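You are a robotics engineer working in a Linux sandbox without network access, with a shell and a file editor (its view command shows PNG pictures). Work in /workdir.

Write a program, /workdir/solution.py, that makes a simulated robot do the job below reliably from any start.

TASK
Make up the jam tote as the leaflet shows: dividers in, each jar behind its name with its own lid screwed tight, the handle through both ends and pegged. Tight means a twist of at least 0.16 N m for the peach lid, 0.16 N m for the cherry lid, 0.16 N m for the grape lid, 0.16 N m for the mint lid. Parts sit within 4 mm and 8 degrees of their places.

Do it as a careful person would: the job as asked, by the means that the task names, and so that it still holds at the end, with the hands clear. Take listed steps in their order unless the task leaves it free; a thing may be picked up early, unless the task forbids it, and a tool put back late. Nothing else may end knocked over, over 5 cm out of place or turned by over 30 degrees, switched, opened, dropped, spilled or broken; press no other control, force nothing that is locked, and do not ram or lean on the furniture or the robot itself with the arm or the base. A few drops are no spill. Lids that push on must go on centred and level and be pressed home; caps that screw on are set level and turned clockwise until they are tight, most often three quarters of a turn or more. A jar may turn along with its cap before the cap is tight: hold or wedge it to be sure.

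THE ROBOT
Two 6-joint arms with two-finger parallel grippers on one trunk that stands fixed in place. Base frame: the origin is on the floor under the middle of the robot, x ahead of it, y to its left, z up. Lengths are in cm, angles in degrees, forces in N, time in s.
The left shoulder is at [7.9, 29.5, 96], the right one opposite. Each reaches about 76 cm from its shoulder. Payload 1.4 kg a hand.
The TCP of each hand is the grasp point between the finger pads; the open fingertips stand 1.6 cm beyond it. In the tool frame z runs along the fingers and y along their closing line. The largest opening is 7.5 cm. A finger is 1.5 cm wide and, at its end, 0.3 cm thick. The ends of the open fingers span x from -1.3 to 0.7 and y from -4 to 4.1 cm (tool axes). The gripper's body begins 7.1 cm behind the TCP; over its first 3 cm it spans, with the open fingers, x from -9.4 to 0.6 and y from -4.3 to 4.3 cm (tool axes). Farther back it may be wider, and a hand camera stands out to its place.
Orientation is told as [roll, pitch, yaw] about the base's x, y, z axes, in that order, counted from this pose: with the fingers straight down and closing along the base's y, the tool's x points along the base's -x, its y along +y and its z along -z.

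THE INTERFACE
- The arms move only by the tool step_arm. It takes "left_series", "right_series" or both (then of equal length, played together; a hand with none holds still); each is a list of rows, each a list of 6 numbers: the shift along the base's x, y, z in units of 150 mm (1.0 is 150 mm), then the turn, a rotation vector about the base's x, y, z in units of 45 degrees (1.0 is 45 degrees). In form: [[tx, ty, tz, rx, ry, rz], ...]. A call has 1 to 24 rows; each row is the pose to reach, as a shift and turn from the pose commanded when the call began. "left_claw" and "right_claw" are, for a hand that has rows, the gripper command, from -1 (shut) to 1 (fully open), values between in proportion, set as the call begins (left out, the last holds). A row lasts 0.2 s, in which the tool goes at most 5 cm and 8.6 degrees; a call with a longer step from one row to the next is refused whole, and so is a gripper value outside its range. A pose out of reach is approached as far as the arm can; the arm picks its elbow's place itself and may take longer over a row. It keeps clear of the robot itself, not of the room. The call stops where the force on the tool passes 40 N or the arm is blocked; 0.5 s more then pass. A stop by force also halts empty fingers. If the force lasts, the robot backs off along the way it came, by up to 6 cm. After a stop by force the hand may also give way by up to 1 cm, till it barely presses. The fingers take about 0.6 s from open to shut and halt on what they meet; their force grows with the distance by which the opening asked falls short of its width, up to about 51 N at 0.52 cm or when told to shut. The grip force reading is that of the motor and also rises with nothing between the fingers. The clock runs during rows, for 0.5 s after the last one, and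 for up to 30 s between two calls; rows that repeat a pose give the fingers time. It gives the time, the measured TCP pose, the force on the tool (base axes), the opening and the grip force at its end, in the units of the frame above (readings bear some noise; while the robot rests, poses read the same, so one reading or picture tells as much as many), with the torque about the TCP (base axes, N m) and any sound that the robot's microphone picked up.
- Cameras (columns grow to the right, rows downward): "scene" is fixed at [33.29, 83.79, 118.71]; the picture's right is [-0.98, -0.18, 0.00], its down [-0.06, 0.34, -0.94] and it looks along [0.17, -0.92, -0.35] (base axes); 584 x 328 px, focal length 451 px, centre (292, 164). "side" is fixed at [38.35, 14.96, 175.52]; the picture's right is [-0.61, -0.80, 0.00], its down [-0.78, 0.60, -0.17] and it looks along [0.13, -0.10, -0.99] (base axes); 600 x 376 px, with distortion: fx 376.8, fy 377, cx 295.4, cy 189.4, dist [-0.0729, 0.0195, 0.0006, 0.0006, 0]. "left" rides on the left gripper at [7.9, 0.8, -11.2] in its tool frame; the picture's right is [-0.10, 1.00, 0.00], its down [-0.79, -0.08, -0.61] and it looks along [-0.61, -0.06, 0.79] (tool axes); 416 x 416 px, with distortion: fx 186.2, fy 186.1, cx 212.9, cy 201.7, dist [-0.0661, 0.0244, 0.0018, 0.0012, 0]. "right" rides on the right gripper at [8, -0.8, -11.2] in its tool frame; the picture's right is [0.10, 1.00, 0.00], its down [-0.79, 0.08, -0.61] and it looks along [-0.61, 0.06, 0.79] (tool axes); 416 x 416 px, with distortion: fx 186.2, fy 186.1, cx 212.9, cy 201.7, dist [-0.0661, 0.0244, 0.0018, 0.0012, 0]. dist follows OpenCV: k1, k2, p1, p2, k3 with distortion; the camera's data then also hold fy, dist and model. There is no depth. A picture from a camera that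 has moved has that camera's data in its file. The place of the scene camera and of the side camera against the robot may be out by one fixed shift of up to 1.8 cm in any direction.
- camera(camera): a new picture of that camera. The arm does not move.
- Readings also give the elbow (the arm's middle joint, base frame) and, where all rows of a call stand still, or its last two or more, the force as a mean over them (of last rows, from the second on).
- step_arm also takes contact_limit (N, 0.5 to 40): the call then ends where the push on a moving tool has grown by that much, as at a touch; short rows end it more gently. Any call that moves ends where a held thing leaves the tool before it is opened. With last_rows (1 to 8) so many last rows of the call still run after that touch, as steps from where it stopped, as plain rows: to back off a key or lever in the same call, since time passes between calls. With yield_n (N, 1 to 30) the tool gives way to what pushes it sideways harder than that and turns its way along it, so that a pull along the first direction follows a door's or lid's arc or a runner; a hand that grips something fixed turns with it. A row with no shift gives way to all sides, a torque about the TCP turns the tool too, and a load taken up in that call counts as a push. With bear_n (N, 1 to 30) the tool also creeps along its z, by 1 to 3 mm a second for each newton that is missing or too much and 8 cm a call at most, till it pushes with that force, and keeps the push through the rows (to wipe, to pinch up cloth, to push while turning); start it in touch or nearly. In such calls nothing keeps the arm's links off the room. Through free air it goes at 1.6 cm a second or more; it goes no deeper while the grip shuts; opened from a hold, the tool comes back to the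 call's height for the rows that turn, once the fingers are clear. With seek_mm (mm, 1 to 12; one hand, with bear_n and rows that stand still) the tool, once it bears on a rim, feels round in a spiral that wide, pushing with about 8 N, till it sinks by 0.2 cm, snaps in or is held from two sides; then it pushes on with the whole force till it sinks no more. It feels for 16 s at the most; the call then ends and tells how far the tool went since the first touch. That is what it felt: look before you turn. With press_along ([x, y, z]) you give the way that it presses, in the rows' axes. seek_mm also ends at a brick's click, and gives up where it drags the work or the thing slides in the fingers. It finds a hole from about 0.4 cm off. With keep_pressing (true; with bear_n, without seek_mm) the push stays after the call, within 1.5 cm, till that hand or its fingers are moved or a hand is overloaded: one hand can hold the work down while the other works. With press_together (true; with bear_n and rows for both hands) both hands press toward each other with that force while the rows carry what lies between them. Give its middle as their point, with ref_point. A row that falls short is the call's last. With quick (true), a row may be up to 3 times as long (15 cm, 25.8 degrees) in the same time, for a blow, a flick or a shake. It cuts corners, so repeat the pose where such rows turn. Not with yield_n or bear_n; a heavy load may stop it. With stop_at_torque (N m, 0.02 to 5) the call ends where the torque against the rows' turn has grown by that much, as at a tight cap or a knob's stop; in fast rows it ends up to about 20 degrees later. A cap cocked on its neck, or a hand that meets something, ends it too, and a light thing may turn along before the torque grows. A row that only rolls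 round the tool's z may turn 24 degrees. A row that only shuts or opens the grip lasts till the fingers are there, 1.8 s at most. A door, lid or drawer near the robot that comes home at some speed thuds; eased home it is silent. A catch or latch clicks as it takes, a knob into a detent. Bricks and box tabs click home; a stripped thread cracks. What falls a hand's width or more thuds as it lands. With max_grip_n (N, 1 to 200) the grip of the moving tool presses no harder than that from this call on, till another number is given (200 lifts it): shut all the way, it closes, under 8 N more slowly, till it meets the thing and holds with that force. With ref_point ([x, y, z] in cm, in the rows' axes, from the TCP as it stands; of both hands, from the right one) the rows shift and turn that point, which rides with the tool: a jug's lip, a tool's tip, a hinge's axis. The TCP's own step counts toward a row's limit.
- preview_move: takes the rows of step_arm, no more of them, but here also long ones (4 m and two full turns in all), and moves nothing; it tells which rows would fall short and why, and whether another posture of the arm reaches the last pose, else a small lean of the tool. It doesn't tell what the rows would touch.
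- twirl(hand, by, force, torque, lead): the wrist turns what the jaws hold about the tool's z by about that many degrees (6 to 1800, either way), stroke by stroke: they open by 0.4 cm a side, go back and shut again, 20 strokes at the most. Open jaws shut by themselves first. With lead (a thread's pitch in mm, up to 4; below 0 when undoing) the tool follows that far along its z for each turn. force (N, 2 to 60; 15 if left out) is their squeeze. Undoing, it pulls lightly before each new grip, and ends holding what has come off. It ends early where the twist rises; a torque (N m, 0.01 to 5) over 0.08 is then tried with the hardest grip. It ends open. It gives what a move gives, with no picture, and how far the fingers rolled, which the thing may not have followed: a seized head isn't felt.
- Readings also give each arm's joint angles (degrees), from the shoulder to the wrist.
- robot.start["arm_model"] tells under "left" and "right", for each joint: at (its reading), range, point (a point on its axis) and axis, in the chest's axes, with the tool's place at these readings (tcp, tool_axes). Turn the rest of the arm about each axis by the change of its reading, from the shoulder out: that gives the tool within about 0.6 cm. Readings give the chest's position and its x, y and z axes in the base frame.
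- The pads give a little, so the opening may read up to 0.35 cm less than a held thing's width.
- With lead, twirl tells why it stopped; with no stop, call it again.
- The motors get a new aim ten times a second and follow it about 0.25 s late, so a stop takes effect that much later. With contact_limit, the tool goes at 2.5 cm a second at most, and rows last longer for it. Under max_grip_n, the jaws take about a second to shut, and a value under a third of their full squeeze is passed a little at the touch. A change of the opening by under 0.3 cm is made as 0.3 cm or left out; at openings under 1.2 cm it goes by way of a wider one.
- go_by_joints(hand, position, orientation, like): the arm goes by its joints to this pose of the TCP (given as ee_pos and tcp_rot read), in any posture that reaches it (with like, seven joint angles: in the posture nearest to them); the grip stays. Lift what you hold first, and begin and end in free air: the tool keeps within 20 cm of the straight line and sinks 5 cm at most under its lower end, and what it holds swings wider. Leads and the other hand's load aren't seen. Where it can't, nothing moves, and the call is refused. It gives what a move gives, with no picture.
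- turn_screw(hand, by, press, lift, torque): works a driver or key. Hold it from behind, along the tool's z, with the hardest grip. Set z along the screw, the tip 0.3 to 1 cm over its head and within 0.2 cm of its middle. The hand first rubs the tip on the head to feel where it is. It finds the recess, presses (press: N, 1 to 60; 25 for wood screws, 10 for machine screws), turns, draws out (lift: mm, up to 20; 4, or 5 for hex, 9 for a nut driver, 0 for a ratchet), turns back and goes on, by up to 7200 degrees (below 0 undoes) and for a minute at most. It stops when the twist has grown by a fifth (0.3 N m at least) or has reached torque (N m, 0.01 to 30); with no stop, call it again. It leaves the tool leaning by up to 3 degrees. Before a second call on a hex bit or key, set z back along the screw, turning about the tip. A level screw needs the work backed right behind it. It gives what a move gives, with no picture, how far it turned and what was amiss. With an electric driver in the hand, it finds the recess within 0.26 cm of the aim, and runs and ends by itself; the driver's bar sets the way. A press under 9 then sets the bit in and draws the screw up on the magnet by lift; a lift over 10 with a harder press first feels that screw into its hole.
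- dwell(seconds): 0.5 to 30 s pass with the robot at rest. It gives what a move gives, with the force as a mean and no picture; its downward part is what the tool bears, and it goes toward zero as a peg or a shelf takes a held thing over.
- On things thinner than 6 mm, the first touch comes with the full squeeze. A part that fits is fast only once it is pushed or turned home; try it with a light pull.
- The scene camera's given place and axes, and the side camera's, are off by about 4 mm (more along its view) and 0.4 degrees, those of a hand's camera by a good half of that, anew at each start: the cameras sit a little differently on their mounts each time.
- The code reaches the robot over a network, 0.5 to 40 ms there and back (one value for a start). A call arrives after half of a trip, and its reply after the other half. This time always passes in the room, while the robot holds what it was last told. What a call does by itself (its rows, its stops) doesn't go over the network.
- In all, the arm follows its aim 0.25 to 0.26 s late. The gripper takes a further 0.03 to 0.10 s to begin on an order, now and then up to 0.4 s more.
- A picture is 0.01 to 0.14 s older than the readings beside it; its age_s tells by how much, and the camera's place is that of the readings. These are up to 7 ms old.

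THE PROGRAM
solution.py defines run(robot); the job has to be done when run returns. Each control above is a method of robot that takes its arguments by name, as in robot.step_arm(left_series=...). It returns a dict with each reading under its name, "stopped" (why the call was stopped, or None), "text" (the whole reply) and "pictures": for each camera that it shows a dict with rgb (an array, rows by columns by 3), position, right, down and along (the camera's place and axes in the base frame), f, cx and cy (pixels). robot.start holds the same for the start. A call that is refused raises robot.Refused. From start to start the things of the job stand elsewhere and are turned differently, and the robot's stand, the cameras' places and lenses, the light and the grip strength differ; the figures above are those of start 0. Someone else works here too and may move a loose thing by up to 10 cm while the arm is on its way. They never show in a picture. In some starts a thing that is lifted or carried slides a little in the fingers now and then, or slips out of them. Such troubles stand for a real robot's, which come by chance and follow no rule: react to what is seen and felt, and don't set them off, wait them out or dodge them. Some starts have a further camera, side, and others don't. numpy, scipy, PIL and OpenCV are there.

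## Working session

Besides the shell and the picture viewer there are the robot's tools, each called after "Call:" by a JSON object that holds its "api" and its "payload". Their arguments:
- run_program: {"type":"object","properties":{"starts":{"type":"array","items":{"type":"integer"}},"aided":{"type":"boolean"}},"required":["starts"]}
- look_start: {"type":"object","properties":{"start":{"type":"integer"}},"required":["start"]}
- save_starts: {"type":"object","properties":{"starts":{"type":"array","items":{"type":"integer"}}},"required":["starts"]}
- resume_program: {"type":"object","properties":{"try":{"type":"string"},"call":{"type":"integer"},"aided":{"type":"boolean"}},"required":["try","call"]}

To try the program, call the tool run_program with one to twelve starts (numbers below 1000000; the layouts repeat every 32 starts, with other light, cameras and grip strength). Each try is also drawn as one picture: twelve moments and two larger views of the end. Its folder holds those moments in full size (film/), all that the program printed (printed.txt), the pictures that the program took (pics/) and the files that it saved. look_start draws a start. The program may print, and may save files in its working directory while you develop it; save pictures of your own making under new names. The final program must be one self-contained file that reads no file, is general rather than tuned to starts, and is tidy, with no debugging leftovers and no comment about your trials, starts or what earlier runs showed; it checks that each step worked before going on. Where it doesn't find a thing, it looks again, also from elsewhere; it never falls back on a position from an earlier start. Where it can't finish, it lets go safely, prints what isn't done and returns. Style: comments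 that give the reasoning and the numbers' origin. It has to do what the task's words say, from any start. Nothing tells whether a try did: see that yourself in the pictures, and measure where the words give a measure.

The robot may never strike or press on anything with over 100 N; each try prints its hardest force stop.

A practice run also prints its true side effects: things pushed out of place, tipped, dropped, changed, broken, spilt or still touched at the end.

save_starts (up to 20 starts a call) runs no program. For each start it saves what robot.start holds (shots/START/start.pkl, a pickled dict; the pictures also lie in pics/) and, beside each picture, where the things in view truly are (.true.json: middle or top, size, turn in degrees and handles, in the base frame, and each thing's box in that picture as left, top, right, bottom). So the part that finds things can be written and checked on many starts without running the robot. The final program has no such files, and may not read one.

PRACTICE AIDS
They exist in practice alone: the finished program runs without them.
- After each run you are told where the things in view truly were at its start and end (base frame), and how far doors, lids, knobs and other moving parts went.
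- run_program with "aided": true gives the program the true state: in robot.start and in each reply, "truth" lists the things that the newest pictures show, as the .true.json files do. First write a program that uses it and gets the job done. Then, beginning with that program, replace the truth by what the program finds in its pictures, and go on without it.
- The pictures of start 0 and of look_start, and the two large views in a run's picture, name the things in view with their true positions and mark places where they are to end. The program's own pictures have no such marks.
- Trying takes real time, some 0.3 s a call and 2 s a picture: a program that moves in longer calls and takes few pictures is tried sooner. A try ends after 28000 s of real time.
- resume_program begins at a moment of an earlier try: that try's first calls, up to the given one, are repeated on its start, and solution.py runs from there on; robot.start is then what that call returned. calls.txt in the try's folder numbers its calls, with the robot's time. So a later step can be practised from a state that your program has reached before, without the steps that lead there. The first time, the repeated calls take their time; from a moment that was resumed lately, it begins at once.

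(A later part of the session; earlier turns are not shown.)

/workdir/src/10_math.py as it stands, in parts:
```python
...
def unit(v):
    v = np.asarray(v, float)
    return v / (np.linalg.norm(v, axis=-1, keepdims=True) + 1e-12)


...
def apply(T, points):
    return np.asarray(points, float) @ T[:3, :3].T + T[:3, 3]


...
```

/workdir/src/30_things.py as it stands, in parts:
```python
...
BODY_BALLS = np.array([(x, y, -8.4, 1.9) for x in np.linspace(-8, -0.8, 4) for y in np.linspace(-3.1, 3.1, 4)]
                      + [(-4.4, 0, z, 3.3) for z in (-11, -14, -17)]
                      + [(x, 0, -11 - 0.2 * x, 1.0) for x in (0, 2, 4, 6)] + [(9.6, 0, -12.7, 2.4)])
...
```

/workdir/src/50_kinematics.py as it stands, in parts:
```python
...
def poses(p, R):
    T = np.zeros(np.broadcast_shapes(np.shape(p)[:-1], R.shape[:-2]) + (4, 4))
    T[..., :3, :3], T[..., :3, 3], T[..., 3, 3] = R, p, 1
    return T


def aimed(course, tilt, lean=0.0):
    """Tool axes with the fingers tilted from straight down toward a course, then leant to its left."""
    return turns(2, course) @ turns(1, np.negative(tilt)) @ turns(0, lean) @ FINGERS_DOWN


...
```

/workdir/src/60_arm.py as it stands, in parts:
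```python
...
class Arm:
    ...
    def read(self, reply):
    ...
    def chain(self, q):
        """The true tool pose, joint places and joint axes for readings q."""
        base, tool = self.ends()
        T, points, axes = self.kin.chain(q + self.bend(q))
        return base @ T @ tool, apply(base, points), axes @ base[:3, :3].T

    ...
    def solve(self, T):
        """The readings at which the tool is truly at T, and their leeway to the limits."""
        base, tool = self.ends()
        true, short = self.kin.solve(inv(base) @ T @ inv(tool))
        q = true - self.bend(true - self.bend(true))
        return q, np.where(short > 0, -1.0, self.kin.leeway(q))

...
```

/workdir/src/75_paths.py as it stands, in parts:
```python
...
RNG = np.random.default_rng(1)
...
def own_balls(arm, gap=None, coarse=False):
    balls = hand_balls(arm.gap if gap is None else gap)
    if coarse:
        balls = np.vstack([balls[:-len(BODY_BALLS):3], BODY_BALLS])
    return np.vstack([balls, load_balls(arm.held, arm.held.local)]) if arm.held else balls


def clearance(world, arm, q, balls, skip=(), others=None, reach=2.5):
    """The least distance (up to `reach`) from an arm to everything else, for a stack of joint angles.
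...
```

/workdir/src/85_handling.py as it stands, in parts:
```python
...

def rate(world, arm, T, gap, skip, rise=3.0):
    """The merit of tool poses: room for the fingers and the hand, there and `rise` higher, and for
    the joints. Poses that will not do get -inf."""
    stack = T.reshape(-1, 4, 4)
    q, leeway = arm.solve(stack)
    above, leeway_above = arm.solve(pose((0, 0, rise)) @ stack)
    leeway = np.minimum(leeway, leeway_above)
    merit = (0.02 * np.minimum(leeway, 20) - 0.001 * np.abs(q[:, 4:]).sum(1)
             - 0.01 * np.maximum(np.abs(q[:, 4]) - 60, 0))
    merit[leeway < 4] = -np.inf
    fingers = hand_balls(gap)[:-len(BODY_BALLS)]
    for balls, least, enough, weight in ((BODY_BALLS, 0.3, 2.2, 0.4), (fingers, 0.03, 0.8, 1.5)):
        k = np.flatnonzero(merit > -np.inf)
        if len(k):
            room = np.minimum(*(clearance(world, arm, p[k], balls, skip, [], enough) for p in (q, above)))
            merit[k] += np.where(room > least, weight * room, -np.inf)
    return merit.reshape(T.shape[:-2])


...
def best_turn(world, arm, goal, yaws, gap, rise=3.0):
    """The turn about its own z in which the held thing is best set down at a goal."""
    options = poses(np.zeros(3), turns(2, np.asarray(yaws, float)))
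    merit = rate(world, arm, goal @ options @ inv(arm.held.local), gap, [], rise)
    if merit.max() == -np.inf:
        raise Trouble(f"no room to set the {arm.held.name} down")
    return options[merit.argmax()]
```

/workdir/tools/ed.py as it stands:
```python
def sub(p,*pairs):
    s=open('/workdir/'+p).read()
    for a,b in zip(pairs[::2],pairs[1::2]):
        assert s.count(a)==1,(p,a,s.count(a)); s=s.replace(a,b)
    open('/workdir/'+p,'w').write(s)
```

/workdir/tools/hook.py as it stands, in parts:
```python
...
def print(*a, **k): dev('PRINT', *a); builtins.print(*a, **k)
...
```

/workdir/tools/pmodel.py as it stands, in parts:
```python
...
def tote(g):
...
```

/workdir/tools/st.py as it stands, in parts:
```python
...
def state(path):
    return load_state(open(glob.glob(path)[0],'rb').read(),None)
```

```bash
cd /workdir && cat src/87_lids.py src/90_job.py tools/hook.py tools/build.py tools/st.py tools/ed.py
```

```text
# ---------------------------------------------------------------- lids

LID_SEAT = 4.25  # the underside of a lid on its jar
LID_OPENING = 5.3
COURSES, LID_TILTS = np.arange(-180, 180, 2.5), np.arange(15, 65, 5)


def lid_grips(courses, tilts):
    """Grips 2 mm short of the lid's middle, which keeps the fingertips off the tote's ends."""
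    grips = grips_at((0, 0, 1.05), courses, tilts)
    grips[..., :3, 3] -= 0.2 * unit(grips[..., :3, 2] * (1, 1, 0))
    return grips


def level(T):
    """The upright pose, square to the board, at the same place."""
    return pose(T[:3, 3])


def arcs(world, arm, place, skip):
    """For each tilt, the best range of courses over which a hand can turn a lid: (merit, from, to)."""
    found = []
    for row in rate(world, arm, place @ lid_grips(COURSES, LID_TILTS), LID_OPENING, skip, 0.5):
        best = -np.inf, 0, 0
        for a, b in np.flatnonzero(np.diff(np.r_[0, row > -np.inf, 0])).reshape(-1, 2):
            a = max(a, b - 29)
            if b - a > 3:
                best = max(best, (np.log(b - a - 1) + 0.6 * row[a:b].mean(), COURSES[b - 1], COURSES[a]))
        found.append(best)
    return np.array(found)


def about_lid(arm, axis, degrees, T=None):
    """Joint angles that swing the tool about the vertical through a point."""
    T = arm.T if T is None else T
    shares = eased(int(abs(degrees) / 3.5) + 3)
    q, leeway = arm.solve(np.array([about(axis, turn(EZ, u * degrees)) @ T for u in shares]))
    if leeway.min() < 0:
        raise Trouble("a turn is out of reach")
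    return q


def pushing(arm, point, force):
    """The wrench about the tool with which it pushes straight down at a point."""
    return np.r_[-force * EZ, np.cross(point - arm.T[:3, 3], -force * EZ) / 100]


def exerted(arm, point):
    """The wrench (N, N m about a point) that the joints' lags show beyond their friction."""
    extra = arm.kin.solve(arm.command)[0] - arm.q - arm.lag(arm.q, arm.way)
    w = np.linalg.solve(arm.jacobian(arm.q).T / DEG, extra * STIFFNESS)
    return np.r_[100 * w[:3], w[3:] + np.cross(arm.T[:3, 3] - point, w[:3])]


def set_lid(world, flavour):
    lid, jar, tote = world.lids[flavour], world.jars[flavour], world.tote
    seat = lambda: level(jar.T @ pose((0, 0, LID_SEAT)))
    ranges = {arm: arcs(world, arm, seat(), [lid, jar]) for arm in world.arms}
    grips = lid_grips(ROUND, LID_TILTS)
    arm, grip = choose_grip(world, lid, grips, 6.3, lambda arm: ranges[arm][:, 0])
    pick(world, arm, lid, grip, 6.3, 2 * LID_R, 40)
    row = np.abs(LID_TILTS - angle(grip[:3, 2], -EZ)).argmin()
    _, start, end = ranges[arm][row]
    course = heading(np.cross(inv(lid.local)[:3, 1], EZ))
    goal = inv(jar.T) @ seat() @ flat(0, 0, start - course)
    over = shifted(jar.T @ goal, (0, 0, 1.6))
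    tool = over @ inv(lid.local)
    approach(world, arm, tool)
    watch(world, arm, over, [tool, arm.T, about(over[:3, 3], turn(EZ, end - start)) @ tool],
          np.vstack([outline(lid.shape, over), outline(jar.shape, jar.T, over[:3, 3], 3)]))
    check_hold(world, arm, tote, jar)
    arm.follow(arm.line(jar.T @ shifted(goal, (0, 0, 1.5)) @ inv(lid.local), 0.8), hold=2)
    for _ in range(2):
        check_hold(world, arm, tote, jar)
        settle(world, arm, shifted(jar.T @ goal, (0, 0, 1.3) - dip_shift(arm, lid.local[:3, 3], 0.4)[0] * (1, 1, 0)) @ inv(lid.local),
               lid.local[:3, 3], (0.07, 0.07, 0.15), (1.2, 1.2, 4))
    for _ in range(3):
        arm.follow([arm.q + SHOULDER * dip_shift(arm, lid.local[:3, 3], 0.6)[1]], joints=SHOULDER, free=False, hold=2)
        dev('dip', apply(inv(jar.T), lid.T[:3, 3]), exerted(arm, lid.T[:3, 3]), arm.force)
    check_hold(world, arm, tote, jar)
    dev('on', twist(jar.T, lid.T) * _TW); truth(world, flavour)
    stroke(world, arm, lid, jar, end - start, 6)
    truth(world, flavour)
    return arm


def stroke(world, arm, lid, jar, degrees, force):
    """Turns the gripped lid while bearing down on it, then lets go."""
    axis, start = lid.T[:3, 3], arm.T
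    push = pushing(arm, axis, force)
    path = about_lid(arm, axis, degrees)
    arm.follow([arm.q], push=push / 2, hold=0)
    arm.follow(path, push=push, hold=2)
    w = exerted(arm, axis)
    done = twist(start, arm.T)
    dev('stroke', degrees, 'turned %.1f' % (done[5] / DEG), 'lid moved', lid.T[:3, 3] - axis, 'w', w, 'read', arm.force, arm.reply[arm.side + '_wrist_torque'], 'gap', arm.gap)
    arm.follow([arm.q], push=0 * push, hold=1)
    let_go(arm, LID_OPENING, jar)
    return done[5] / DEG


def screw_lid(world, flavour, forces):
    lid, jar, tote = world.lids[flavour], world.jars[flavour], world.tote
    ranges = {arm: arcs(world, arm, level(lid.T), [lid, jar]) for arm in world.arms}
    arm = world.right
    row = ranges[arm][:, 0].argmax()
    _, start, end = ranges[arm][row]
    grip = lambda: level(lid.T) @ lid_grips([start], [LID_TILTS[row]])[0, 0]
    dev('arc', arm.side, LID_TILTS[row], start, end)
    if abs(angle(arm.T[:3, 2], -EZ) - LID_TILTS[row]) > 3 or norm(twist(arm.T, grip())[:3]) > 3:
        approach(world, arm, grip(), LID_OPENING)
        arm.follow(arm.line(grip(), 0.8), hold=2)
    total = 0
    for force in forces:
        back = wrap(start - heading(np.cross(arm.T[:3, 1], EZ)))
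        if back > 4:
            arm.follow(about_lid(arm, lid.T[:3, 3], back, about(lid.T[:3, 3], turn(EZ, -back)) @ grip()), hold=2)
        world.look(arm, focus=[lid])
        settle(world, arm, grip(), GRIP_POINT, (0.15, 0.15, 0.15), (2.5, 2.5, 4), 3)
        dev('lid in jar', twist(jar.T, lid.T)[:3]); truth(world, flavour)
        arm.grip(0, 40, rows=6)
        take_over(arm, lid, inv(grip()) @ lid.T)
        total += stroke(world, arm, lid, jar, end - start, force)
        dev('total', total)
    withdraw(world, arm)


# ---------------------------------------------------------------- the job


def fit_into_tote(world, thing, goal, point, yaws, width, force, cm, degrees):
    """Takes a divider or a jar at a point and sets it into the tote at a goal in the tote's frame."""
    tote, grips, release = world.tote, grips_at(point, yaws, np.arange(15, 65, 5)), width + 0.9
    arm, grip = choose_grip(world, thing, grips, width + 2,
                            lambda arm: rate(world, arm, tote.T @ goal @ grips, release, [thing]).max(1))
    if arm is None:
        raise Trouble(f"the {thing.name} is out of reach")
    pick(world, arm, thing, grip, width + 2, width, force)
    goal = goal @ best_turn(world, arm, tote.T @ goal, yaws, release)
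    depth = WALL_Z - FLOOR_Z
    over = shifted(tote.T @ goal, (0, 0, depth + 0.6))
    tool = over @ inv(thing.local)
    approach(world, arm, tool)
    watch(world, arm, over, [tool, arm.T, shifted(tool, -depth * EZ)],
          np.vstack([outline(thing.shape, over), outline(TOTE, tote.T, over[:3, 3], 4.5)]))
    check_hold(world, arm, tote)
    set_in(world, arm, goal, tote, depth, cm, degrees)
    home = press_home(arm, goal, tote)
    let_go(arm, release, tote)
    withdraw(world, arm)
    world.look(arm, arm.other, focus=[tote, thing])
    print(thing.name, home, twist(goal, thing.local) * [1, 1, 1, 57, 57, 57], thing.support)


def work(world):
    if not world.known:
        survey(world)
    for divider, y in zip(sorted(world.dividers, key=lambda d: -d.T[1, 3]), SLOT_Y):
        if divider.parent is None:
            fit_into_tote(world, divider, pose((0, y, FLOOR_Z)), (0, 0, 2.5), (0, 180), DIVIDER_T, 200,
                          (0.06, 0.06, 0.15), (2.5, 1.5, 0.7))
            save_state('divider')
    for flavour in ("peach", "mint", "grape", "cherry"):
        if world.jars[flavour].parent is None:
            fit_into_tote(world, world.jars[flavour], pose((0, CELL_Y[flavour], FLOOR_Z)), (0, 0, 5.05), ROUND, 3.9, 30,
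                          (0.12, 0.12, 0.2), (2, 2, 10))
            save_state('jar')
    for flavour in ("grape",):
        set_lid(world, flavour)
        save_state('lid')
        screw_lid(world, flavour, [6] * 7 + [18] * 2)


def run(robot):
    work(World(robot))
# ---- dev hooks (never part of the final program)
import pickle, time, traceback, builtins
np.set_printoptions(suppress=True, linewidth=200, precision=2)
_log = open('dev.txt', 'w'); _N = [0, 0]; _W = [None]
def dev(*a): builtins.print('[%d]' % _N[0], *a, file=_log, flush=True)
def print(*a, **k): dev('PRINT', *a); builtins.print(*a, **k)
_TW = np.array([1, 1, 1, 57.3, 57.3, 57.3])
class _Robot:
    def __init__(s, r): s.r = r; s.start = r.start; s.Refused = r.Refused; s.truth = None
    def __getattr__(s, n):
        def call(**k):
            o = getattr(s.r, n)(**k); _N[0] += 1
            if o.get('stopped'): dev('STOPPED', o['stopped'])
            extra = [l for l in o['text'].split('\n') if n != 'camera' and ('reach' in l or not l.startswith(('left', 'right', 'clock', 'chest', 'truth')))]
            if extra: dev('TEXT', extra)
            if n == 'camera' and o.get('truth'): s.truth = o['truth']
            return o
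        return call
def _draw(m, k, scale=2):
    pic = m.views[k][0].what; im = cv2.resize(pic.rgb.astype(np.uint8), None, fx=scale, fy=scale, interpolation=cv2.INTER_CUBIC)
    n = np.cumsum([0] + [len(e.owner) for e in m.edges])
    for p, h in zip(m.edges[k].pixels, m.hit[n[k]:n[k + 1]]):
        cv2.circle(im, tuple(np.round(((p + .5) * scale - .5) * 4).astype(int)), 2, (0, 255, 0) if h > .4 else (255, 0, 255), -1, cv2.LINE_AA, 2)
    return im[:300 * scale]
_look = World.look
def _look2(self, *arms, focus=(), **k):
    T0 = [a.T for a in arms]; F0 = [t.T for t in focus]; t0 = time.process_time()
    ok = _look(self, *arms, focus=focus, **k); m = self.match; m.linearise()
    cv2.imwrite('look%04d.jpg' % _N[0], np.hstack([_draw(m, i) for i in range(len(arms))])[..., ::-1], [1, 88])
    dev('look', ok, '%.1fs' % (time.process_time() - t0), *['%s %.2f/%d %s' % (a.side[0], *m.support(view=i), twist(T, a.T)[:3]) for i, (a, T) in enumerate(zip(arms, T0))],
        *['| %s %.2f/%d %s' % (t.name, *t.support, twist(T, t.T) * _TW) for t, T in zip(focus, F0)])
    return ok
World.look = _look2
def _wrap(name, after=None):
    f = globals()[name]
    def g(*a, **k):
        n0 = _N[0]; t0 = time.process_time()
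        try: r = f(*a, **k)
        except Trouble as e: dev(name, 'TROUBLE', e); raise
        dev(name, 'calls', _N[0] - n0, '%.1fs' % (time.process_time() - t0), after(r, *a, **k) if after else '')
        return r
    globals()[name] = g
def _ct(T): return 'at %s course %.0f tilt %.0f' % (T[:3, 3], heading(np.cross(T[:3, 1], EZ)), angle(T[:3, 2], -EZ))
_wrap('settle', lambda r, w, arm, goal, point, *a, **k: (r, twist(arm.T @ pose(point), goal @ pose(point)) * _TW))
_wrap('travel', lambda r, w, arm, T, **k: '%s %s q %s err %s' % (arm.side, _ct(T), arm.q.round(), twist(arm.T, T)[:3]))
_wrap('pick', lambda r, w, arm, thing, *a, **k: '%s %s gap %.2f' % (arm.side, thing.name, arm.gap))
for _n in ('set_in', 'survey', 'search_for'): _wrap(_n)
_wrap('press_home', lambda r, arm, goal, host, *a, **k: (r, twist(host.T @ goal, arm.held.T) * _TW))
_init = World.__init__
def _init2(self, robot): _init(self, robot); _W[0] = self
World.__init__ = _init2
def save_state(tag):
    w = _W[0]; r = w.robot; keep = (w.views, getattr(w, 'match', None)); w.views, w.match, w.robot = [], None, None
    for a in w.arms: a.robot = None; a.lens.rgb = None; a.reply = {'stopped': None, 'text': ''}
    import copyreg, io
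    shapes = {id(v): k for k, v in _shapes().items()}
    class P(pickle.Pickler):
        def persistent_id(s, o):
            if isinstance(o, Shape): return shapes[id(o)]
            if isinstance(o, type) and o.__name__ in _CLS and o is globals()[o.__name__]: return 'cls:' + o.__name__
    with open('state_%04d_%s.pkl' % (_N[0], tag), 'wb') as f: P(f).dump(w)
    w.views, w.match = keep; w.robot = r
    for a in w.arms: a.robot = r
    dev('STATE', tag)
_CLS = ('World', 'Arm', 'Thing', 'Filter', 'Kinematics', 'Picture')
def _shapes(): return dict(TOTE=TOTE, BAR=BAR, DIVIDER=DIVIDER, PEG=PEG, GLASS=GLASS, **{'J' + k: v for k, v in JARS.items()}, **{'L' + k: v for k, v in LIDS.items()})
def load_state(data, robot):
    import io
    class U(pickle.Unpickler):
        def persistent_load(s, k): return globals()[k[4:]] if k.startswith('cls:') else _shapes()[k]
    w = U(io.BytesIO(data)).load(); w.robot = robot; _W[0] = w
    for a in w.arms: a.robot = robot
    return w
_run = run
def truth(w, key):
    dev('TRUTH', *['%s %s yaw %s tilt %s;' % (t['name'], t['centre'], t.get('yaw'), t.get('tilt')) for t in w.robot.truth or [] if key in t['name'] or t['name'] == 'wooden tote'])
def run(robot):
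    try:
        if 'STATE' in globals():
            import base64, zlib
            _N[0] = STATE[0]; r = _Robot(robot); w = load_state(zlib.decompress(base64.b64decode(STATE[1])), r); work(w)
        else: _run(_Robot(robot))
    except Exception: dev(traceback.format_exc()); builtins.print(traceback.format_exc()[-400:])
    try: save_state('end')
    except Exception: dev(traceback.format_exc())
# build.py [state.pkl] [extra files...]: concatenates src/*.py (+ dev extras) into solution.py
import sys,glob,base64,zlib,os
text=''.join(open(f).read() for f in sorted(glob.glob('/workdir/src/*.py')))
for f in sys.argv[1:]:
    if f.endswith('.pkl'):
        n=int(os.path.basename(f).split('_')[1]); print('resume',f.split('/')[-2],'call',n)
        text+='\nSTATE = %r\n'%((n,base64.b64encode(zlib.compress(open(f,'rb').read()))),)
    else: text+='\n\n'+open(f).read()
compile(text,'solution.py','exec'); open('/workdir/solution.py','w').write(text)
exec(open('/workdir/tools/dev.py').read())
import types
os.chdir('/workdir/tmp'); sys.path.insert(0,'/workdir')
h=open('/workdir/tools/hook.py').read(); exec(h[h.index('_CLS = '):h.index('_run = run')].replace('_W[0] = w','pass')); os.chdir('/workdir')
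def state(path):
    return load_state(open(glob.glob(path)[0],'rb').read(),None)
def sub(p,*pairs):
    s=open('/workdir/'+p).read()
    for a,b in zip(pairs[::2],pairs[1::2]):
        assert s.count(a)==1,(p,a,s.count(a)); s=s.replace(a,b)
    open('/workdir/'+p,'w').write(s)
```

```bash
cd /workdir && cat src/40_vision.py
```

```text
# ---------------------------------------------------------------- seeing
# The joint readings are degrees off, so each picture is matched against the edges of the model.
# That gives the true pose of the hand and of the things in view, relative to each other.


GAMMA = 2.2  # pictures are blurred in linear light, so edges are located there


class Picture:
    def __init__(self, data):
        self.rgb = np.ascontiguousarray(data["rgb"][..., :3], np.float32)
        self.focal = np.array([data["f"], data.get("fy", data["f"])], float)
        self.centre = np.array([data["cx"], data["cy"]], float) - 0.5  # whole numbers at pixel centres
        self.dist = np.array(data.get("dist", np.zeros(5)), float)
        self.size = np.array(self.rgb.shape[1::-1])
        self.told = pose(data["position"], square(np.array([data["right"], data["down"], data["along"]]).T))

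    def project(self, points):
        """Pixels of points in the camera's frame; far outside the picture for points out of view."""
        seen = points[..., 2] > 0.5
        xy = points[..., :2] / np.where(seen, points[..., 2], 1)[..., None]
        x, y = xy[..., 0], xy[..., 1]
        r2 = x * x + y * y
        k1, k2, p1, p2, k3 = self.dist
        gain = 1 + r2 * (k1 + r2 * (k2 + r2 * k3))
        bent = np.stack([x * gain + 2 * p1 * x * y + p2 * (r2 + 2 * x * x),
                         y * gain + p1 * (r2 + 2 * y * y) + 2 * p2 * x * y], -1)
        return np.where((seen & (r2 < 3))[..., None], bent * self.focal + self.centre, -1e4)

    def rays(self, pixels):
        K = np.array([[self.focal[0], 0, self.centre[0]], [0, self.focal[1], self.centre[1]], [0, 0, 1]])
        xy = cv2.undistortPoints(np.asarray(pixels, float).reshape(-1, 1, 2), K, self.dist)[:, 0]
        return unit(np.c_[xy, np.ones(len(xy))])

    def inside(self, pixels, border=3):
        return ((pixels > border) & (pixels < self.size - 1 - border)).all(-1)

    def colours(self, pixels):
        """Interpolated colours at a two-dimensional array of pixels."""
        return cv2.remap(self.rgb, pixels.astype(np.float32), None, cv2.INTER_LINEAR,
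                         borderMode=cv2.BORDER_REPLICATE)


def chroma(rgb):
    logs = np.log(rgb + 12)  # the offset keeps grain in dark places from reading as colour
    return logs[..., [0, 2]] - logs[..., 1:2]


def likeness(seen, wanted):
    """0 to 1: how well a chroma fits a material's, which glare may pale and shade may deepen."""
    size = (wanted * wanted).sum(-1) + 1e-6
    scale = np.clip((seen * wanted).sum(-1) / size, 0.4, 1.6)
    miss = ((seen - scale[..., None] * wanted) ** 2).sum(-1)
    return np.exp(-0.5 * miss / (0.085 + 0.17 * scale * np.sqrt(size)) ** 2)


def cast(scene, camera, rays):
    """First hits of rays (camera frame) among (shape, pose) pairs: distance, material, normal, owner."""
    far, owner = np.full(len(rays), np.inf), np.full(len(rays), -1)
    material, normal = np.full(len(rays), UNKNOWN), np.zeros((len(rays), 3))
    for i, (shape, T) in enumerate(scene):
        local = inv(T) @ camera
        f, m, n = shape.cast(local[:3, 3], rays @ local[:3, :3].T)
        k = f < far
        far[k], material[k], normal[k], owner[k] = f[k], m[k], n[k] @ T[:3, :3].T, i
    return far, material, normal, owner


class Edges:
    """Samples of the model's edges that a camera should see, with the materials on both sides."""

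    def __init__(self, picture, camera, scene, wanted, spacing, clean):
        parts = []
        for i in wanted:
            shape, T = scene[i]
            local = inv(camera) @ T
            points, tangents = shape.edges(inv(local)[:3, 3])
            seen = apply(local, points)
            pixels = picture.project(seen)
            k = np.flatnonzero(picture.inside(pixels))
            step = picture.project(seen[k] + EDGE_STEP * tangents[k] @ local[:3, :3].T) - pixels[k]
            length = np.minimum(np.linalg.norm(step, axis=1), spacing)
            keep = (np.diff(np.r_[0, np.cumsum(length) // spacing]) > 0) & (length > 0.1)
            k, along = k[keep], unit(step[keep])
            parts.append((np.full(len(k), i), k, points[k], seen[k], pixels[k], along))
        self.owner, self.index, self.local, seen, self.pixels, along = map(np.concatenate, zip(*parts))
        self.across = along[:, ::-1] * [-1, 1]
        self.sides = np.zeros((len(seen), 2), int)
        if not len(seen):
            return
        # An edge counts if nothing hides it, the surfaces on its two sides differ, and each of
        # them is at least `clean` pixels wide, so that blur does not merge it with the next edge.
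        offsets = np.array([-clean, -0.35, 0.35, clean])
        probes = self.pixels[None] + offsets[:, None, None] * self.across[None]
        far, material, normal, owner = (a.reshape(4, len(seen), *a.shape[1:])
                                        for a in cast(scene, camera, picture.rays(probes)))
        depth = np.linalg.norm(seen, axis=1)
        slack = 0.25 + 0.012 * depth
        bend = lambda a, b: np.linalg.norm(normal[a] - normal[b], axis=1)
        far = np.minimum(far, 1e3)
        visible = far[1:3].min(0) > depth - slack
        own = ((owner[1:3] == self.owner) & (far[1:3] < depth + 2 * slack)).any(0)
        differ = (material[1] != material[2]) | (bend(1, 2) > 0.5) | (np.abs(far[1] - far[2]) > 4 * slack)
        wide = ((material[0] == material[1]) & (material[3] == material[2])
                & (bend(0, 1) < 0.8) & (bend(2, 3) < 0.8))
        self.sides = material[1:3].T
        self.keep(visible & own & differ & wide)

    def keep(self, mask):
        for name in ("owner", "index", "local", "pixels", "across", "sides"):
            setattr(self, name, getattr(self, name)[mask])

    def scan(self, picture, reach):
        """Looks across each edge. Gives the offsets (px), the contrast there and a 0 to 1 score
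        for how much the picture at each offset looks like that edge."""
        t = np.arange(-2 * reach - 4, 2 * reach + 5) / 2
        line = self.pixels[:, None] + t[None, :, None] * self.across[:, None]
        along = self.across[:, None, ::-1] * [1, -1]
        profile = sum(picture.colours(line + s * along) for s in (-1.2, 0, 1.2)) / 3
        contrast = np.linalg.norm(profile[:, 6:-2] - profile[:, 2:-6], axis=2)
        score = contrast ** 2 / (contrast ** 2 + (12 + 0.12 * profile[:, 4:-4].mean(2)) ** 2)
        light = profile ** GAMMA
        contrast = np.linalg.norm(light[:, 6:-2] - light[:, 2:-6], axis=2)
        tint = chroma(profile)
        for side, seen in zip(self.sides.T, (tint[:, :-8], tint[:, 8:])):
            like = likeness(seen, CHROMA[side][:, None])
            like[side == UNKNOWN] = 0.7
            score *= 0.2 + 0.8 * like
        return t[4:-4], contrast, score * picture.inside(line[:, 4:-4], 1)


class Free:
    """An unknown pose: a correction about `point`, with prior twists `spread` (6 x n, one sigma)."""

    def __init__(self, point, spread):
        self.point, self.spread = np.array(point, float), np.array(spread, float)
        self.z = np.zeros(self.spread.shape[1])
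        self.cov = self.spread @ self.spread.T

    def motion(self):
        x = self.spread @ self.z
        return shifted(about(self.point, exp_rot(x[3:])), x[:3])

    def sigma(self, point, directions):
        """The uncertainty that is left at a point, along the worst of the given directions."""
        J = np.array([np.r_[d, np.cross(point - self.point, d)] for d in directions])
        return float(np.sqrt(np.linalg.eigvalsh(J @ self.cov @ J.T).max()))


class Placed:
    """A shape or a picture at a guessed pose, moved by a chain of unknowns (the outermost first)."""

    def __init__(self, what, guess, chain=(), name=None, measure=True):
        self.what, self.guess, self.chain, self.name, self.measure = what, guess, tuple(chain), name, measure

    @property
    def T(self):
        T = self.guess
        for free in reversed(self.chain):
            T = free.motion() @ T
        return T


class Match:
    """Fits unknown poses so that the model's edges fall on those in the pictures.
    views is a list of (placed picture, list of placed shapes)."""

    def __init__(self, views):
        self.views = views
        self.free = list({id(f): f for camera, scene in views for p in [camera] + scene for f in p.chain}.values())
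        ends = np.cumsum([len(f.z) for f in self.free])
        self.slot = {id(f): slice(end - len(f.z), end) for f, end in zip(self.free, ends)}
        self.rng = np.random.default_rng(0)

    @property
    def z(self):
        return np.concatenate([f.z for f in self.free])

    @z.setter
    def z(self, value):
        for f in self.free:
            f.z = value[self.slot[id(f)]].copy()

    def predict(self, spacing, clean):
        self.edges = [Edges(camera.what, camera.T, [(p.what, p.T) for p in scene],
                            [i for i, p in enumerate(scene) if p.measure], spacing, clean)
                      for camera, scene in self.views]

    def linearise(self):
        """Moves the samples to the present poses; gives their shift across the edge per unknown."""
        rows = []
        for (camera, scene), edges in zip(self.views, self.edges):
            world = np.zeros((len(edges.owner), 3))
            for i in np.unique(edges.owner):
                world[edges.owner == i] = apply(scene[i].T, edges.local[edges.owner == i])
            eye = camera.T
            seen = apply(inv(eye), world)
            edges.pixels = camera.what.project(seen)
            slope = np.stack([((camera.what.project(seen + 0.01 * e) - edges.pixels) * edges.across).sum(1)
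                              for e in np.eye(3)], 1) / 0.01 @ eye[:3, :3].T
            slope[~camera.what.inside(edges.pixels, -30)] = 0
            J = np.zeros((len(world), len(self.z)))
            for f in self.free:
                sign = np.array([f in p.chain for p in scene], float)[edges.owner] - (f in camera.chain)
                lever = world - apply(f.motion(), f.point)
                J[:, self.slot[id(f)]] = sign[:, None] * np.c_[slope, np.cross(lever, slope)] @ f.spread
            rows.append(J)
        return np.vstack(rows)

    def scan(self, reach):
        scans = [e.scan(camera.what, reach) for (camera, _), e in zip(self.views, self.edges) if len(e.owner)]
        return scans[0][0], np.vstack([s[1] for s in scans]), np.vstack([s[2] for s in scans])

    def search(self, only=None, scale=1.0):
        """Coarse step: tries thousands of poses from the prior against the scanned edges and
        narrows down on the best. With `only`, just those unknowns are varied."""
        self.predict(5, 1.0)
        J = self.linearise()
        vary = np.zeros(J.shape[1], bool)
        for f in only or self.free:
            vary[self.slot[id(f)]] = True
        moves = np.abs(J[:, vary]).sum(1) > 0
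        if moves.sum() < 6:
            return
        J = J[moves][:, vary]
        spread = scale * np.percentile(np.linalg.norm(J, axis=1), 75)
        reach = int(np.clip(3 * spread, 6, 45))
        score = self.scan(reach)[2][moves].astype(np.float32)
        rows, start = np.arange(len(J)) * score.shape[1], self.z[vary]
        tries = self.rng.normal(size=(2500, vary.sum())) * scale
        tries[0] = 0
        for blur in np.geomspace(max(0.3 * spread, 1.2), 1.0, 6):
            wide = cv2.dilate(score, np.ones((1, 2 * int(blur) + 1), np.uint8))
            wide = cv2.GaussianBlur(wide, (0, 1), 1.5 * blur, borderType=cv2.BORDER_CONSTANT).ravel()
            at = np.clip(np.rint(2 * (tries @ J.T + reach)), 0, score.shape[1] - 1).astype(int)
            merit = wide[at + rows].sum(1) - 0.25 * ((start + tries) ** 2).sum(1)
            best = tries[np.argsort(-merit)[:40]]
            jitter = self.rng.normal(size=(1200, 40)) @ (best - best.mean(0)) / np.sqrt(40)
            tries = np.vstack([best, best[self.rng.integers(0, 40, 1200)] + 0.5 * jitter])
        z = self.z
        z[vary] += best[0]
        self.z = z

    def refine(self, widths=(3.0, 2.0, 1.2, 0.8, 0.8)):
        """Fine step: Gauss-Newton on the sub-pixel offsets of the nearest fitting edges."""
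        for i, width in enumerate(widths):
            if i in (0, 2):
                self.predict(3, 1.8)
            J = self.linearise()
            self.offset = self.weight = self.hit = np.zeros(len(J))
            if len(J) < 3:
                return self
            t, contrast, score = self.scan(int(2.5 * width) + 2)
            left, mid, right = contrast[:, :-2], contrast[:, 1:-1], contrast[:, 2:]
            peaks = (mid >= left) & (mid > right)
            pick = (peaks * score[:, 1:-1] * np.exp(-0.5 * (t[1:-1] / (1.3 * width)) ** 2)).argmax(1)
            at = np.arange(len(J)), pick
            curve = np.minimum(left[at] - 2 * mid[at] + right[at], -1e-6)
            self.offset = t[1:-1][pick] + np.clip(0.25 * (left[at] - right[at]) / curve, -0.25, 0.25)
            quality = score[:, 1:-1][at] * peaks[at]
            z, step = self.z, np.zeros(J.shape[1])
            for _ in range(4):
                # Samples count as 0.7 px each, thrice their scatter, since neighbours err alike.
                self.weight = quality / (1 + ((self.offset - J @ step) / (0.6 * width)) ** 2) ** 2 / 0.7 ** 2
                H = (J.T * self.weight) @ J + np.eye(len(z))
                step = np.linalg.solve(H, J.T @ (self.weight * self.offset) - z)
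            self.z = z + step
            self.offset = self.offset - J @ step
            self.hit = np.minimum(quality / 0.3, 1) * np.exp(-0.5 * (self.offset / 0.7) ** 2)
        cov = np.linalg.inv(H)
        for f in self.free:
            f.cov = f.spread @ cov[self.slot[id(f)], self.slot[id(f)]] @ f.spread.T
        self.cov = cov
        return self

    def support(self, name=None, view=None):
        """The share of a thing's expected edge samples that were found, and their number."""
        chosen = np.concatenate([np.array([(name is None or p.name == name) and view in (None, k)
                                           for p in scene], bool)[edges.owner]
                                 for k, ((_, scene), edges) in enumerate(zip(self.views, self.edges))])
        return (float(self.hit[chosen].mean()) if chosen.any() else 0.0), int(chosen.sum())
```

View /workdir/start0/pics/000_scene.png

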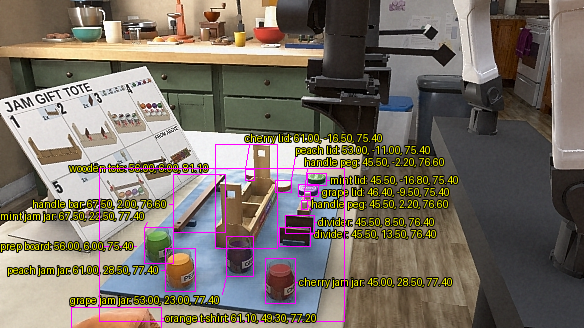

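```bash
cd /workdir && cat > tmp/e1.py <<'EOF'
exec(open('/workdir/tools/ed.py').read())
sub('src/85_handling.py',
'''def rate(world, arm, T, gap, skip, rise=3.0):''','''def rate(world, arm, T, gap, skip, rise=3.0, strict=True):''',
'''    merit[leeway < 4] = -np.inf
''','''    merit[leeway < (4 if strict else 1)] = -np.inf
''',
'''    for balls, least, enough, weight in ((BODY_BALLS, 0.3, 2.2, 0.4), (fingers, 0.03, 0.8, 1.5)):''',
'''    for balls, least, enough, weight in ((BODY_BALLS, 0.3, 2.2, 0.8), (fingers, 0.03, 0.8, 0.7)):''',
'''            merit[k] += np.where(room > least, weight * room, -np.inf)''',
'''            gain = weight * np.log(np.maximum(room + 0.15, 0.01) / (enough + 0.15)) + 1
            merit[k] += np.where(room > (least if strict else -0.15), gain, -np.inf)''',
'''gap, [], rise)
''','''gap, [], rise, False)
''')
EOF
python3 tmp/e1.py && python3 tools/build.py tools/hook.py && ls runs
```

```text
003_start9
004_start0
005_start0
006_start0
007_start0
008_start0
009_start0
009_start1
009_start2
010_start0
010_start1
010_start2
011_start0
011_start11
011_start12
011_start16
011_start18
011_start21
011_start4
011_start9
012_start0
013_start0
```

Call:
{"api": "run_program", "payload": {"starts": [0], "aided": true}}

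```text
start 0: the program ran to its end; ended at 158 s after 93 calls; force stops 0; side effects: w divider is still touched; picture: runs/014_start0/film.png
truly, at the start (base frame, cm): divider middle [45.5, 13.5, 76.4], turned -90.0 degrees; divider middle [45.5, 8.5, 76.4], turned -90.0 degrees; peach jam jar middle [61.0, 28.5, 77.4], turned -90.0 degrees; cherry jam jar middle [45.0, 28.5, 77.4], turned -90.0 degrees; grape jam jar middle [53.0, 23.0, 77.4], turned -90.0 degrees; mint jam jar middle [67.5, 22.5, 77.4], turned -90.0 degrees; handle bar middle [67.5, 2.0, 76.6], turned -90.0 degrees; handle peg middle [45.5, 2.2, 76.6], turned -90.0 degrees; handle peg middle [45.5, -2.2, 76.6], turned -90.0 degrees; peach lid middle [53.0, -11.0, 75.4], turned -90.0 degrees; cherry lid middle [61.0, -16.5, 75.4], turned -90.0 degrees; grape lid middle [46.4, -9.5, 75.4], turned -173.0 degrees; mint lid middle [45.5, -16.8, 75.4], turned -90.0 degrees; wooden tote middle [56.0, 6.0, 81.1], turned -90.0 degrees; prep board middle [56.0, 6.0, 75.4], turned -90.0 degrees; orange t-shirt middle [61.1, 49.3, 77.2], its own corners (two of the hem, then the upper outer ends) [[61.6, 41.4, 74.1], [60.7, 48.6, 74.1], [70.9, 54.2, 74.1], [53.4, 43.8, 74.1]], the middle of its top edge [63.3, 57.7, 74.5], 21% lying open
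truly, at the end (base frame, cm): divider middle [55.9, 11.3, 77.0], turned -90.0 degrees; divider middle [55.6, 2.2, 82.7], turned -91.0 degrees; peach jam jar middle [61.0, 28.5, 77.4], turned -90.0 degrees; cherry jam jar middle [45.0, 28.5, 77.4], turned -90.0 degrees; grape jam jar middle [53.0, 23.0, 77.4], turned -90.0 degrees; mint jam jar middle [67.5, 22.5, 77.4], turned -90.0 degrees; handle bar middle [67.5, 2.0, 76.6], turned -90.0 degrees; handle peg middle [45.5, 2.2, 76.6], turned -90.0 degrees; handle peg middle [45.5, -2.2, 76.6], turned -90.0 degrees; peach lid middle [53.0, -11.0, 75.4], turned -90.0 degrees; cherry lid middle [61.0, -16.5, 75.4], turned -90.0 degrees; grape lid middle [46.4, -9.5, 75.4], turned -173.0 degrees; mint lid middle [45.5, -16.8, 75.4], turned -90.0 degrees; wooden tote middle [55.9, 6.0, 81.1], turned -90.0 degrees; prep board middle [56.0, 6.0, 75.4], turned -90.0 degrees; jam tote leaflet middle [87.5, 0.1, 87.3], turned -99.0 degrees
divider True [-0.07 -0.03 -0.03  0.21  0.22 -0.01] (0.7214273960592993, 24)
over[:3, 3], 4.5)]))
          ^^^^^^^^^^^^^^^^^^^^^^^^^^^^^^^^^^^^^^^^^^^^^^^^^^^^^^^^^^^^^^^^^^^^^^^^^^^^^^^^^
  File "solution.py", line 1586, in watch
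    view = viewpoint(world, arm.other, points, arm.solve(np.array(places))[0], scene=scene)
  File "solution.py", line 1376, in viewpoint
    raise Trouble(f"no place for the {arm.side} camera")
<run_path>.Trouble: no place for the right camera
```

```bash
cd /workdir && cut -c1-260 runs/014_start0/dev.txt | head -90
```

```text
[5] look True 0.1s l 0.71/200 [0.58 0.12 0.24]
[6] look True 0.1s r 0.74/207 [-0.17 -0.28 -0.22]
[8] look True 0.1s l 0.67/265 [ 0.43 -0.46 -0.25]
[10] look True 0.1s r 0.78/251 [ 0.18 -0.05 -0.09]
[10] search_for calls 0 7.4s 
[10] survey calls 10 8.2s 
[12] travel calls 1 0.0s left at [-11.2    7.48   6.62] course -0 tilt 50 q [-29. -68. 120.  -7. -19. -16.] err [0.25 0.07 0.3 ]
[13] look True 0.5s l 0.73/1320 [-0.3   0.43  0.19] | divider 0.64/39 [ 0.21  0.    0.    0.   -0.   -0.53]
[15] look True 0.4s l 0.72/1096 [-0.05 -0.03 -0.05] | divider 0.73/35 [-0.01  0.06  0.   -0.03  0.01  0.9 ]
[17] settle calls 2 0.1s (True, array([-0.03,  0.07, -0.05,  0.12,  0.35, -0.06]))
[19] pick calls 9 1.2s left divider gap 0.31
[20] travel calls 1 0.0s left at [-0.57  5.29  9.61] course -0 tilt 50 q [-25. -55.  90.   8. -16. -14.] err [ 0.27 -0.08  0.21]
[22] look True 1.1s l 0.77/1655 [-0.   -0.12 -0.08] r 0.77/896 [-0.02  0.05 -0.01] | tote 0.78/1599 [-0.01  0.02  0.01  0.02 -0.06 -0.01] | divider 0.60/32 [ 0.01 -0.1  -0.    0.54  0.52  0.04]
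[25] look True 1.1s l 0.76/1653 [-0.04  0.02 -0.05] r 0.78/858 [ 0.   -0.    0.01] | tote 0.78/1572 [ 0.02  0.01 -0.    0.01  0.04  0.06] | divider 0.63/38 [-0.08  0.06 -0.04  0.85  0.33  0.12]
[33] settle calls 8 0.2s (True, array([-0.01,  0.05,  0.11,  0.44,  0.54,  0.07]))
[35] look True 1.1s l 0.77/1616 [-0.01 -0.03  0.02] r 0.78/862 [ 0.   -0.01  0.01] | tote 0.79/1576 [-0.01  0.   -0.    0.01  0.03  0.02] | divider 0.67/34 [-0.03 -0.02  0.01  0.15 -0.43  0.08]
[45] settle calls 10 0.3s (False, array([0.16, 0.03, 0.25, 0.15, 0.58, 0.33]))
[51] look True 1.1s l 0.79/1624 [-0.04 -0.05 -0.05] r 0.78/878 [-0.    0.01  0.01] | tote 0.80/1593 [ 0.    0.01  0.   -0.02  0.02 -0.02] | divider 0.67/34 [-0.05 -0.05 -0.02  0.05  0.19 -0.14]
[57] settle calls 6 0.2s (True, array([ 0.02, -0.04, -0.05,  0.03,  0.04,  0.1 ]))
[59] look True 1.1s l 0.76/1630 [ 0.   -0.03  0.04] r 0.76/860 [ 0.   -0.    0.01] | tote 0.78/1595 [ 0.01  0.01 -0.    0.01  0.01  0.05] | divider 0.67/33 [-0.   -0.04  0.04 -0.15  0.2  -0.05]
[69] settle calls 10 0.3s (True, array([ 0.02, -0.03, -0.01,  0.09, -0.77, -0.28]))
[71] look True 1.2s l 0.78/1620 [ 0.    0.03 -0.02] r 0.78/868 [ 0.   -0.02  0.  ] | tote 0.80/1570 [-0.02 -0.02  0.    0.    0.01 -0.08] | divider 0.61/36 [-0.03  0.05 -0.04  0.1  -0.16  0.25]
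[75] settle calls 4 0.1s (True, array([-0.05,  0.01,  0.05, -0.13, -0.51, -0.16]))
[76] set_in calls 54 6.7s 
[78] press_home calls 2 0.0s (np.True_, array([-0.07, -0.  , -0.02, -0.04,  0.17,  0.06]))
[82] look True 1.1s l 0.78/1621 [-0.01 -0.01 -0.03] r 0.76/887 [0.   0.02 0.01] | tote 0.78/1590 [-0.08  0.06  0.01  0.   -0.1   0.02] | divider 0.72/24 [-0.08  0.03  0.    0.26 -0.05 -0.05]
[82] PRINT divider True [-0.07 -0.03 -0.03  0.21  0.22 -0.01] (0.7214273960592993, 24)
[82] STATE divider
[84] travel calls 1 0.0s left at [-11.15   2.49   6.63] course -0 tilt 50 q [-36. -63. 111.  -1. -24. -22.] err [0.01 0.   0.03]
[85] look True 0.4s l 0.73/1408 [-0.02 -0.05 -0.05] | divider 0.63/35 [ 0.05 -0.03  0.   -0.    0.01 -0.32]
[87] look True 0.4s l 0.73/1199 [ 0.01  0.07 -0.03] | divider 0.73/31 [ 0.08  0.    0.   -0.01  0.02  0.18]
[89] settle calls 2 0.1s (True, array([-0.03, -0.  ,  0.07,  0.12,  0.52,  0.4 ]))
[91] pick calls 9 1.2s left divider gap 0.31
[92] travel calls 1 0.0s right at [-23.87 -38.46  26.2 ] course 12 tilt 15 q [ -7. -99.  91.  82.  -7. -15.] err [ 0.31  0.03 -0.1 ]
[93] travel calls 1 0.0s left at [-0.86 -3.79  9.46] course -1 tilt 51 q [-35. -46.  73.  18. -23. -20.] err [ 0.03 -0.06  0.02]
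[93] Traceback (most recent call last):
  File "solution.py", line 1915, in run
    else: _run(_Robot(robot))
          ~~~~^^^^^^^^^^^^^^^
  File "solution.py", line 1831, in run
    work(World(robot))
    ~~~~^^^^^^^^^^^^^^
  File "solution.py", line 1816, in work
    fit_into_tote(world, divider, pose((0, y, FLOOR_Z)), (0, 0, 2.5), (0, 180), DIVIDER_T, 200,
    ~~~~~~~~~~~~~^^^^^^^^^^^^^^^^^^^^^^^^^^^^^^^^^^^^^^^^^^^^^^^^^^^^^^^^^^^^^^^^^^^^^^^^^^^^^^
                  (0.06, 0.06, 0.15), (2.5, 1.5, 0.7))
                  ^^^^^^^^^^^^^^^^^^^^^^^^^^^^^^^^^^^^
  File "solution.py", line 1800, in fit_into_tote
    watch(world, arm, over, [tool, arm.T, shifted(tool, -depth * EZ)],
    ~~~~~^^^^^^^^^^^^^^^^^^^^^^^^^^^^^^^^^^^^^^^^^^^^^^^^^^^^^^^^^^^^^
          np.vstack([outline(thing.shape, over), outline(TOTE, tote.T, over[:3, 3], 4.5)]))
          ^^^^^^^^^^^^^^^^^^^^^^^^^^^^^^^^^^^^^^^^^^^^^^^^^^^^^^^^^^^^^^^^^^^^^^^^^^^^^^^^^
  File "solution.py", line 1586, in watch
    view = viewpoint(world, arm.other, points, arm.solve(np.array(places))[0], scene=scene)
  File "solution.py", line 1376, in viewpoint
    raise Trouble(f"no place for the {arm.side} camera")
<run_path>.Trouble: no place for the right camera

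[93] STATE end
```

```bash
cd /workdir && cat > tmp/t8.py <<'EOF'
exec(open('/workdir/tools/st.py').read())
w=state('runs/014_start0/state_*end.pkl')
arm=w.right; L=w.left
target=apply(w.tote.T,(0,-5.3,4.5))
n=2500
R = aimed(RNG.uniform(-140, 140, n), RNG.uniform(-15, 50, n), RNG.uniform(-25, 25, n))
rays = unit(np.c_[RNG.uniform(-0.4, 0.4, n), RNG.uniform(-0.6, -0.3, n), np.ones(n)])
ranges = 18 * RNG.uniform(0.85, 1.5, n)
T = poses(target - np.einsum("nij,nj->ni", R, apply(arm.mount, rays * ranges[:, None])), R)
q,lee=arm.solve(T)
k=lee>5
print(k.sum())
c0=clearance(w,arm,q[k],own_balls(arm,coarse=True),others=[])
c1=clearance(w,arm,q[k],own_balls(arm,coarse=True),others=L.q[None],reach=10)
print((c0>2).sum(),(c1>2).sum(), np.sort(c1)[::-1][:30])
for i in np.argsort(-c1)[:10]: print(T[k][i][:3,3], q[k][i].round(), c1[i])
print(L.chain(L.q)[1]); print(L.T)
EOF
OMP_NUM_THREADS=1 python3 tmp/t8.py
```

```text
487
219 3 [ 2.48  2.43  2.02  1.93  1.85  1.8   1.73  1.7   1.38  1.33  1.01  0.96  0.85  0.68  0.67  0.57  0.45  0.26  0.21  0.19  0.11  0.04 -0.04 -0.04 -0.14 -0.14 -0.22 -0.26 -0.29 -0.3 ]
[  0.58 -17.1   14.72] [ 14. -58.  77.  25. -26. -17.] 2.481518597879933
[  0.26 -14.74  14.17] [ 12. -32.  30.  81. -52. -85.] 2.4332267762745787
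[  0.75 -14.73  12.16] [  13.  -30.   30.   82.  -48. -101.] 2.0156231430477054
[  3.39 -14.28  15.  ] [ 12. -35.  35.  59. -44. -30.] 1.9291155824127821
[ -2.81 -16.88  15.26] [ 19. -62.  79.  32.  -7.  12.] 1.8465690019530345
[ -6.56 -17.23  12.72] [  15.  -55.   71.   65.  -38. -112.] 1.8048896533084848
[ -4.27 -14.41  12.82] [ 14. -50.  66.  48. -46. -42.] 1.7318778149523557
[ -0.09 -13.11  13.61] [ 15. -41.  47.  62. -47. -73.] 1.7027423348742246
[  1.18 -14.86  12.9 ] [ 14. -44.  54.  50. -40. -49.] 1.3779213026632575
[  4.03 -14.77  15.77] [ 14. -42.  44.  52. -34. -41.] 1.3347874424033441
[[-49.85  23.71  21.05]
 [-48.21  22.56  21.07]
 [-33.47  12.14  40.34]
 [-15.15  -0.75  28.75]
 [-10.89  -3.74  23.49]
 [-10.89  -3.74  23.49]]
[[-0.64  0.01  0.77 -0.88]
 [ 0.01  1.   -0.   -3.73]
 [-0.77  0.01 -0.64  9.44]
 [ 0.    0.    0.    1.  ]]
```

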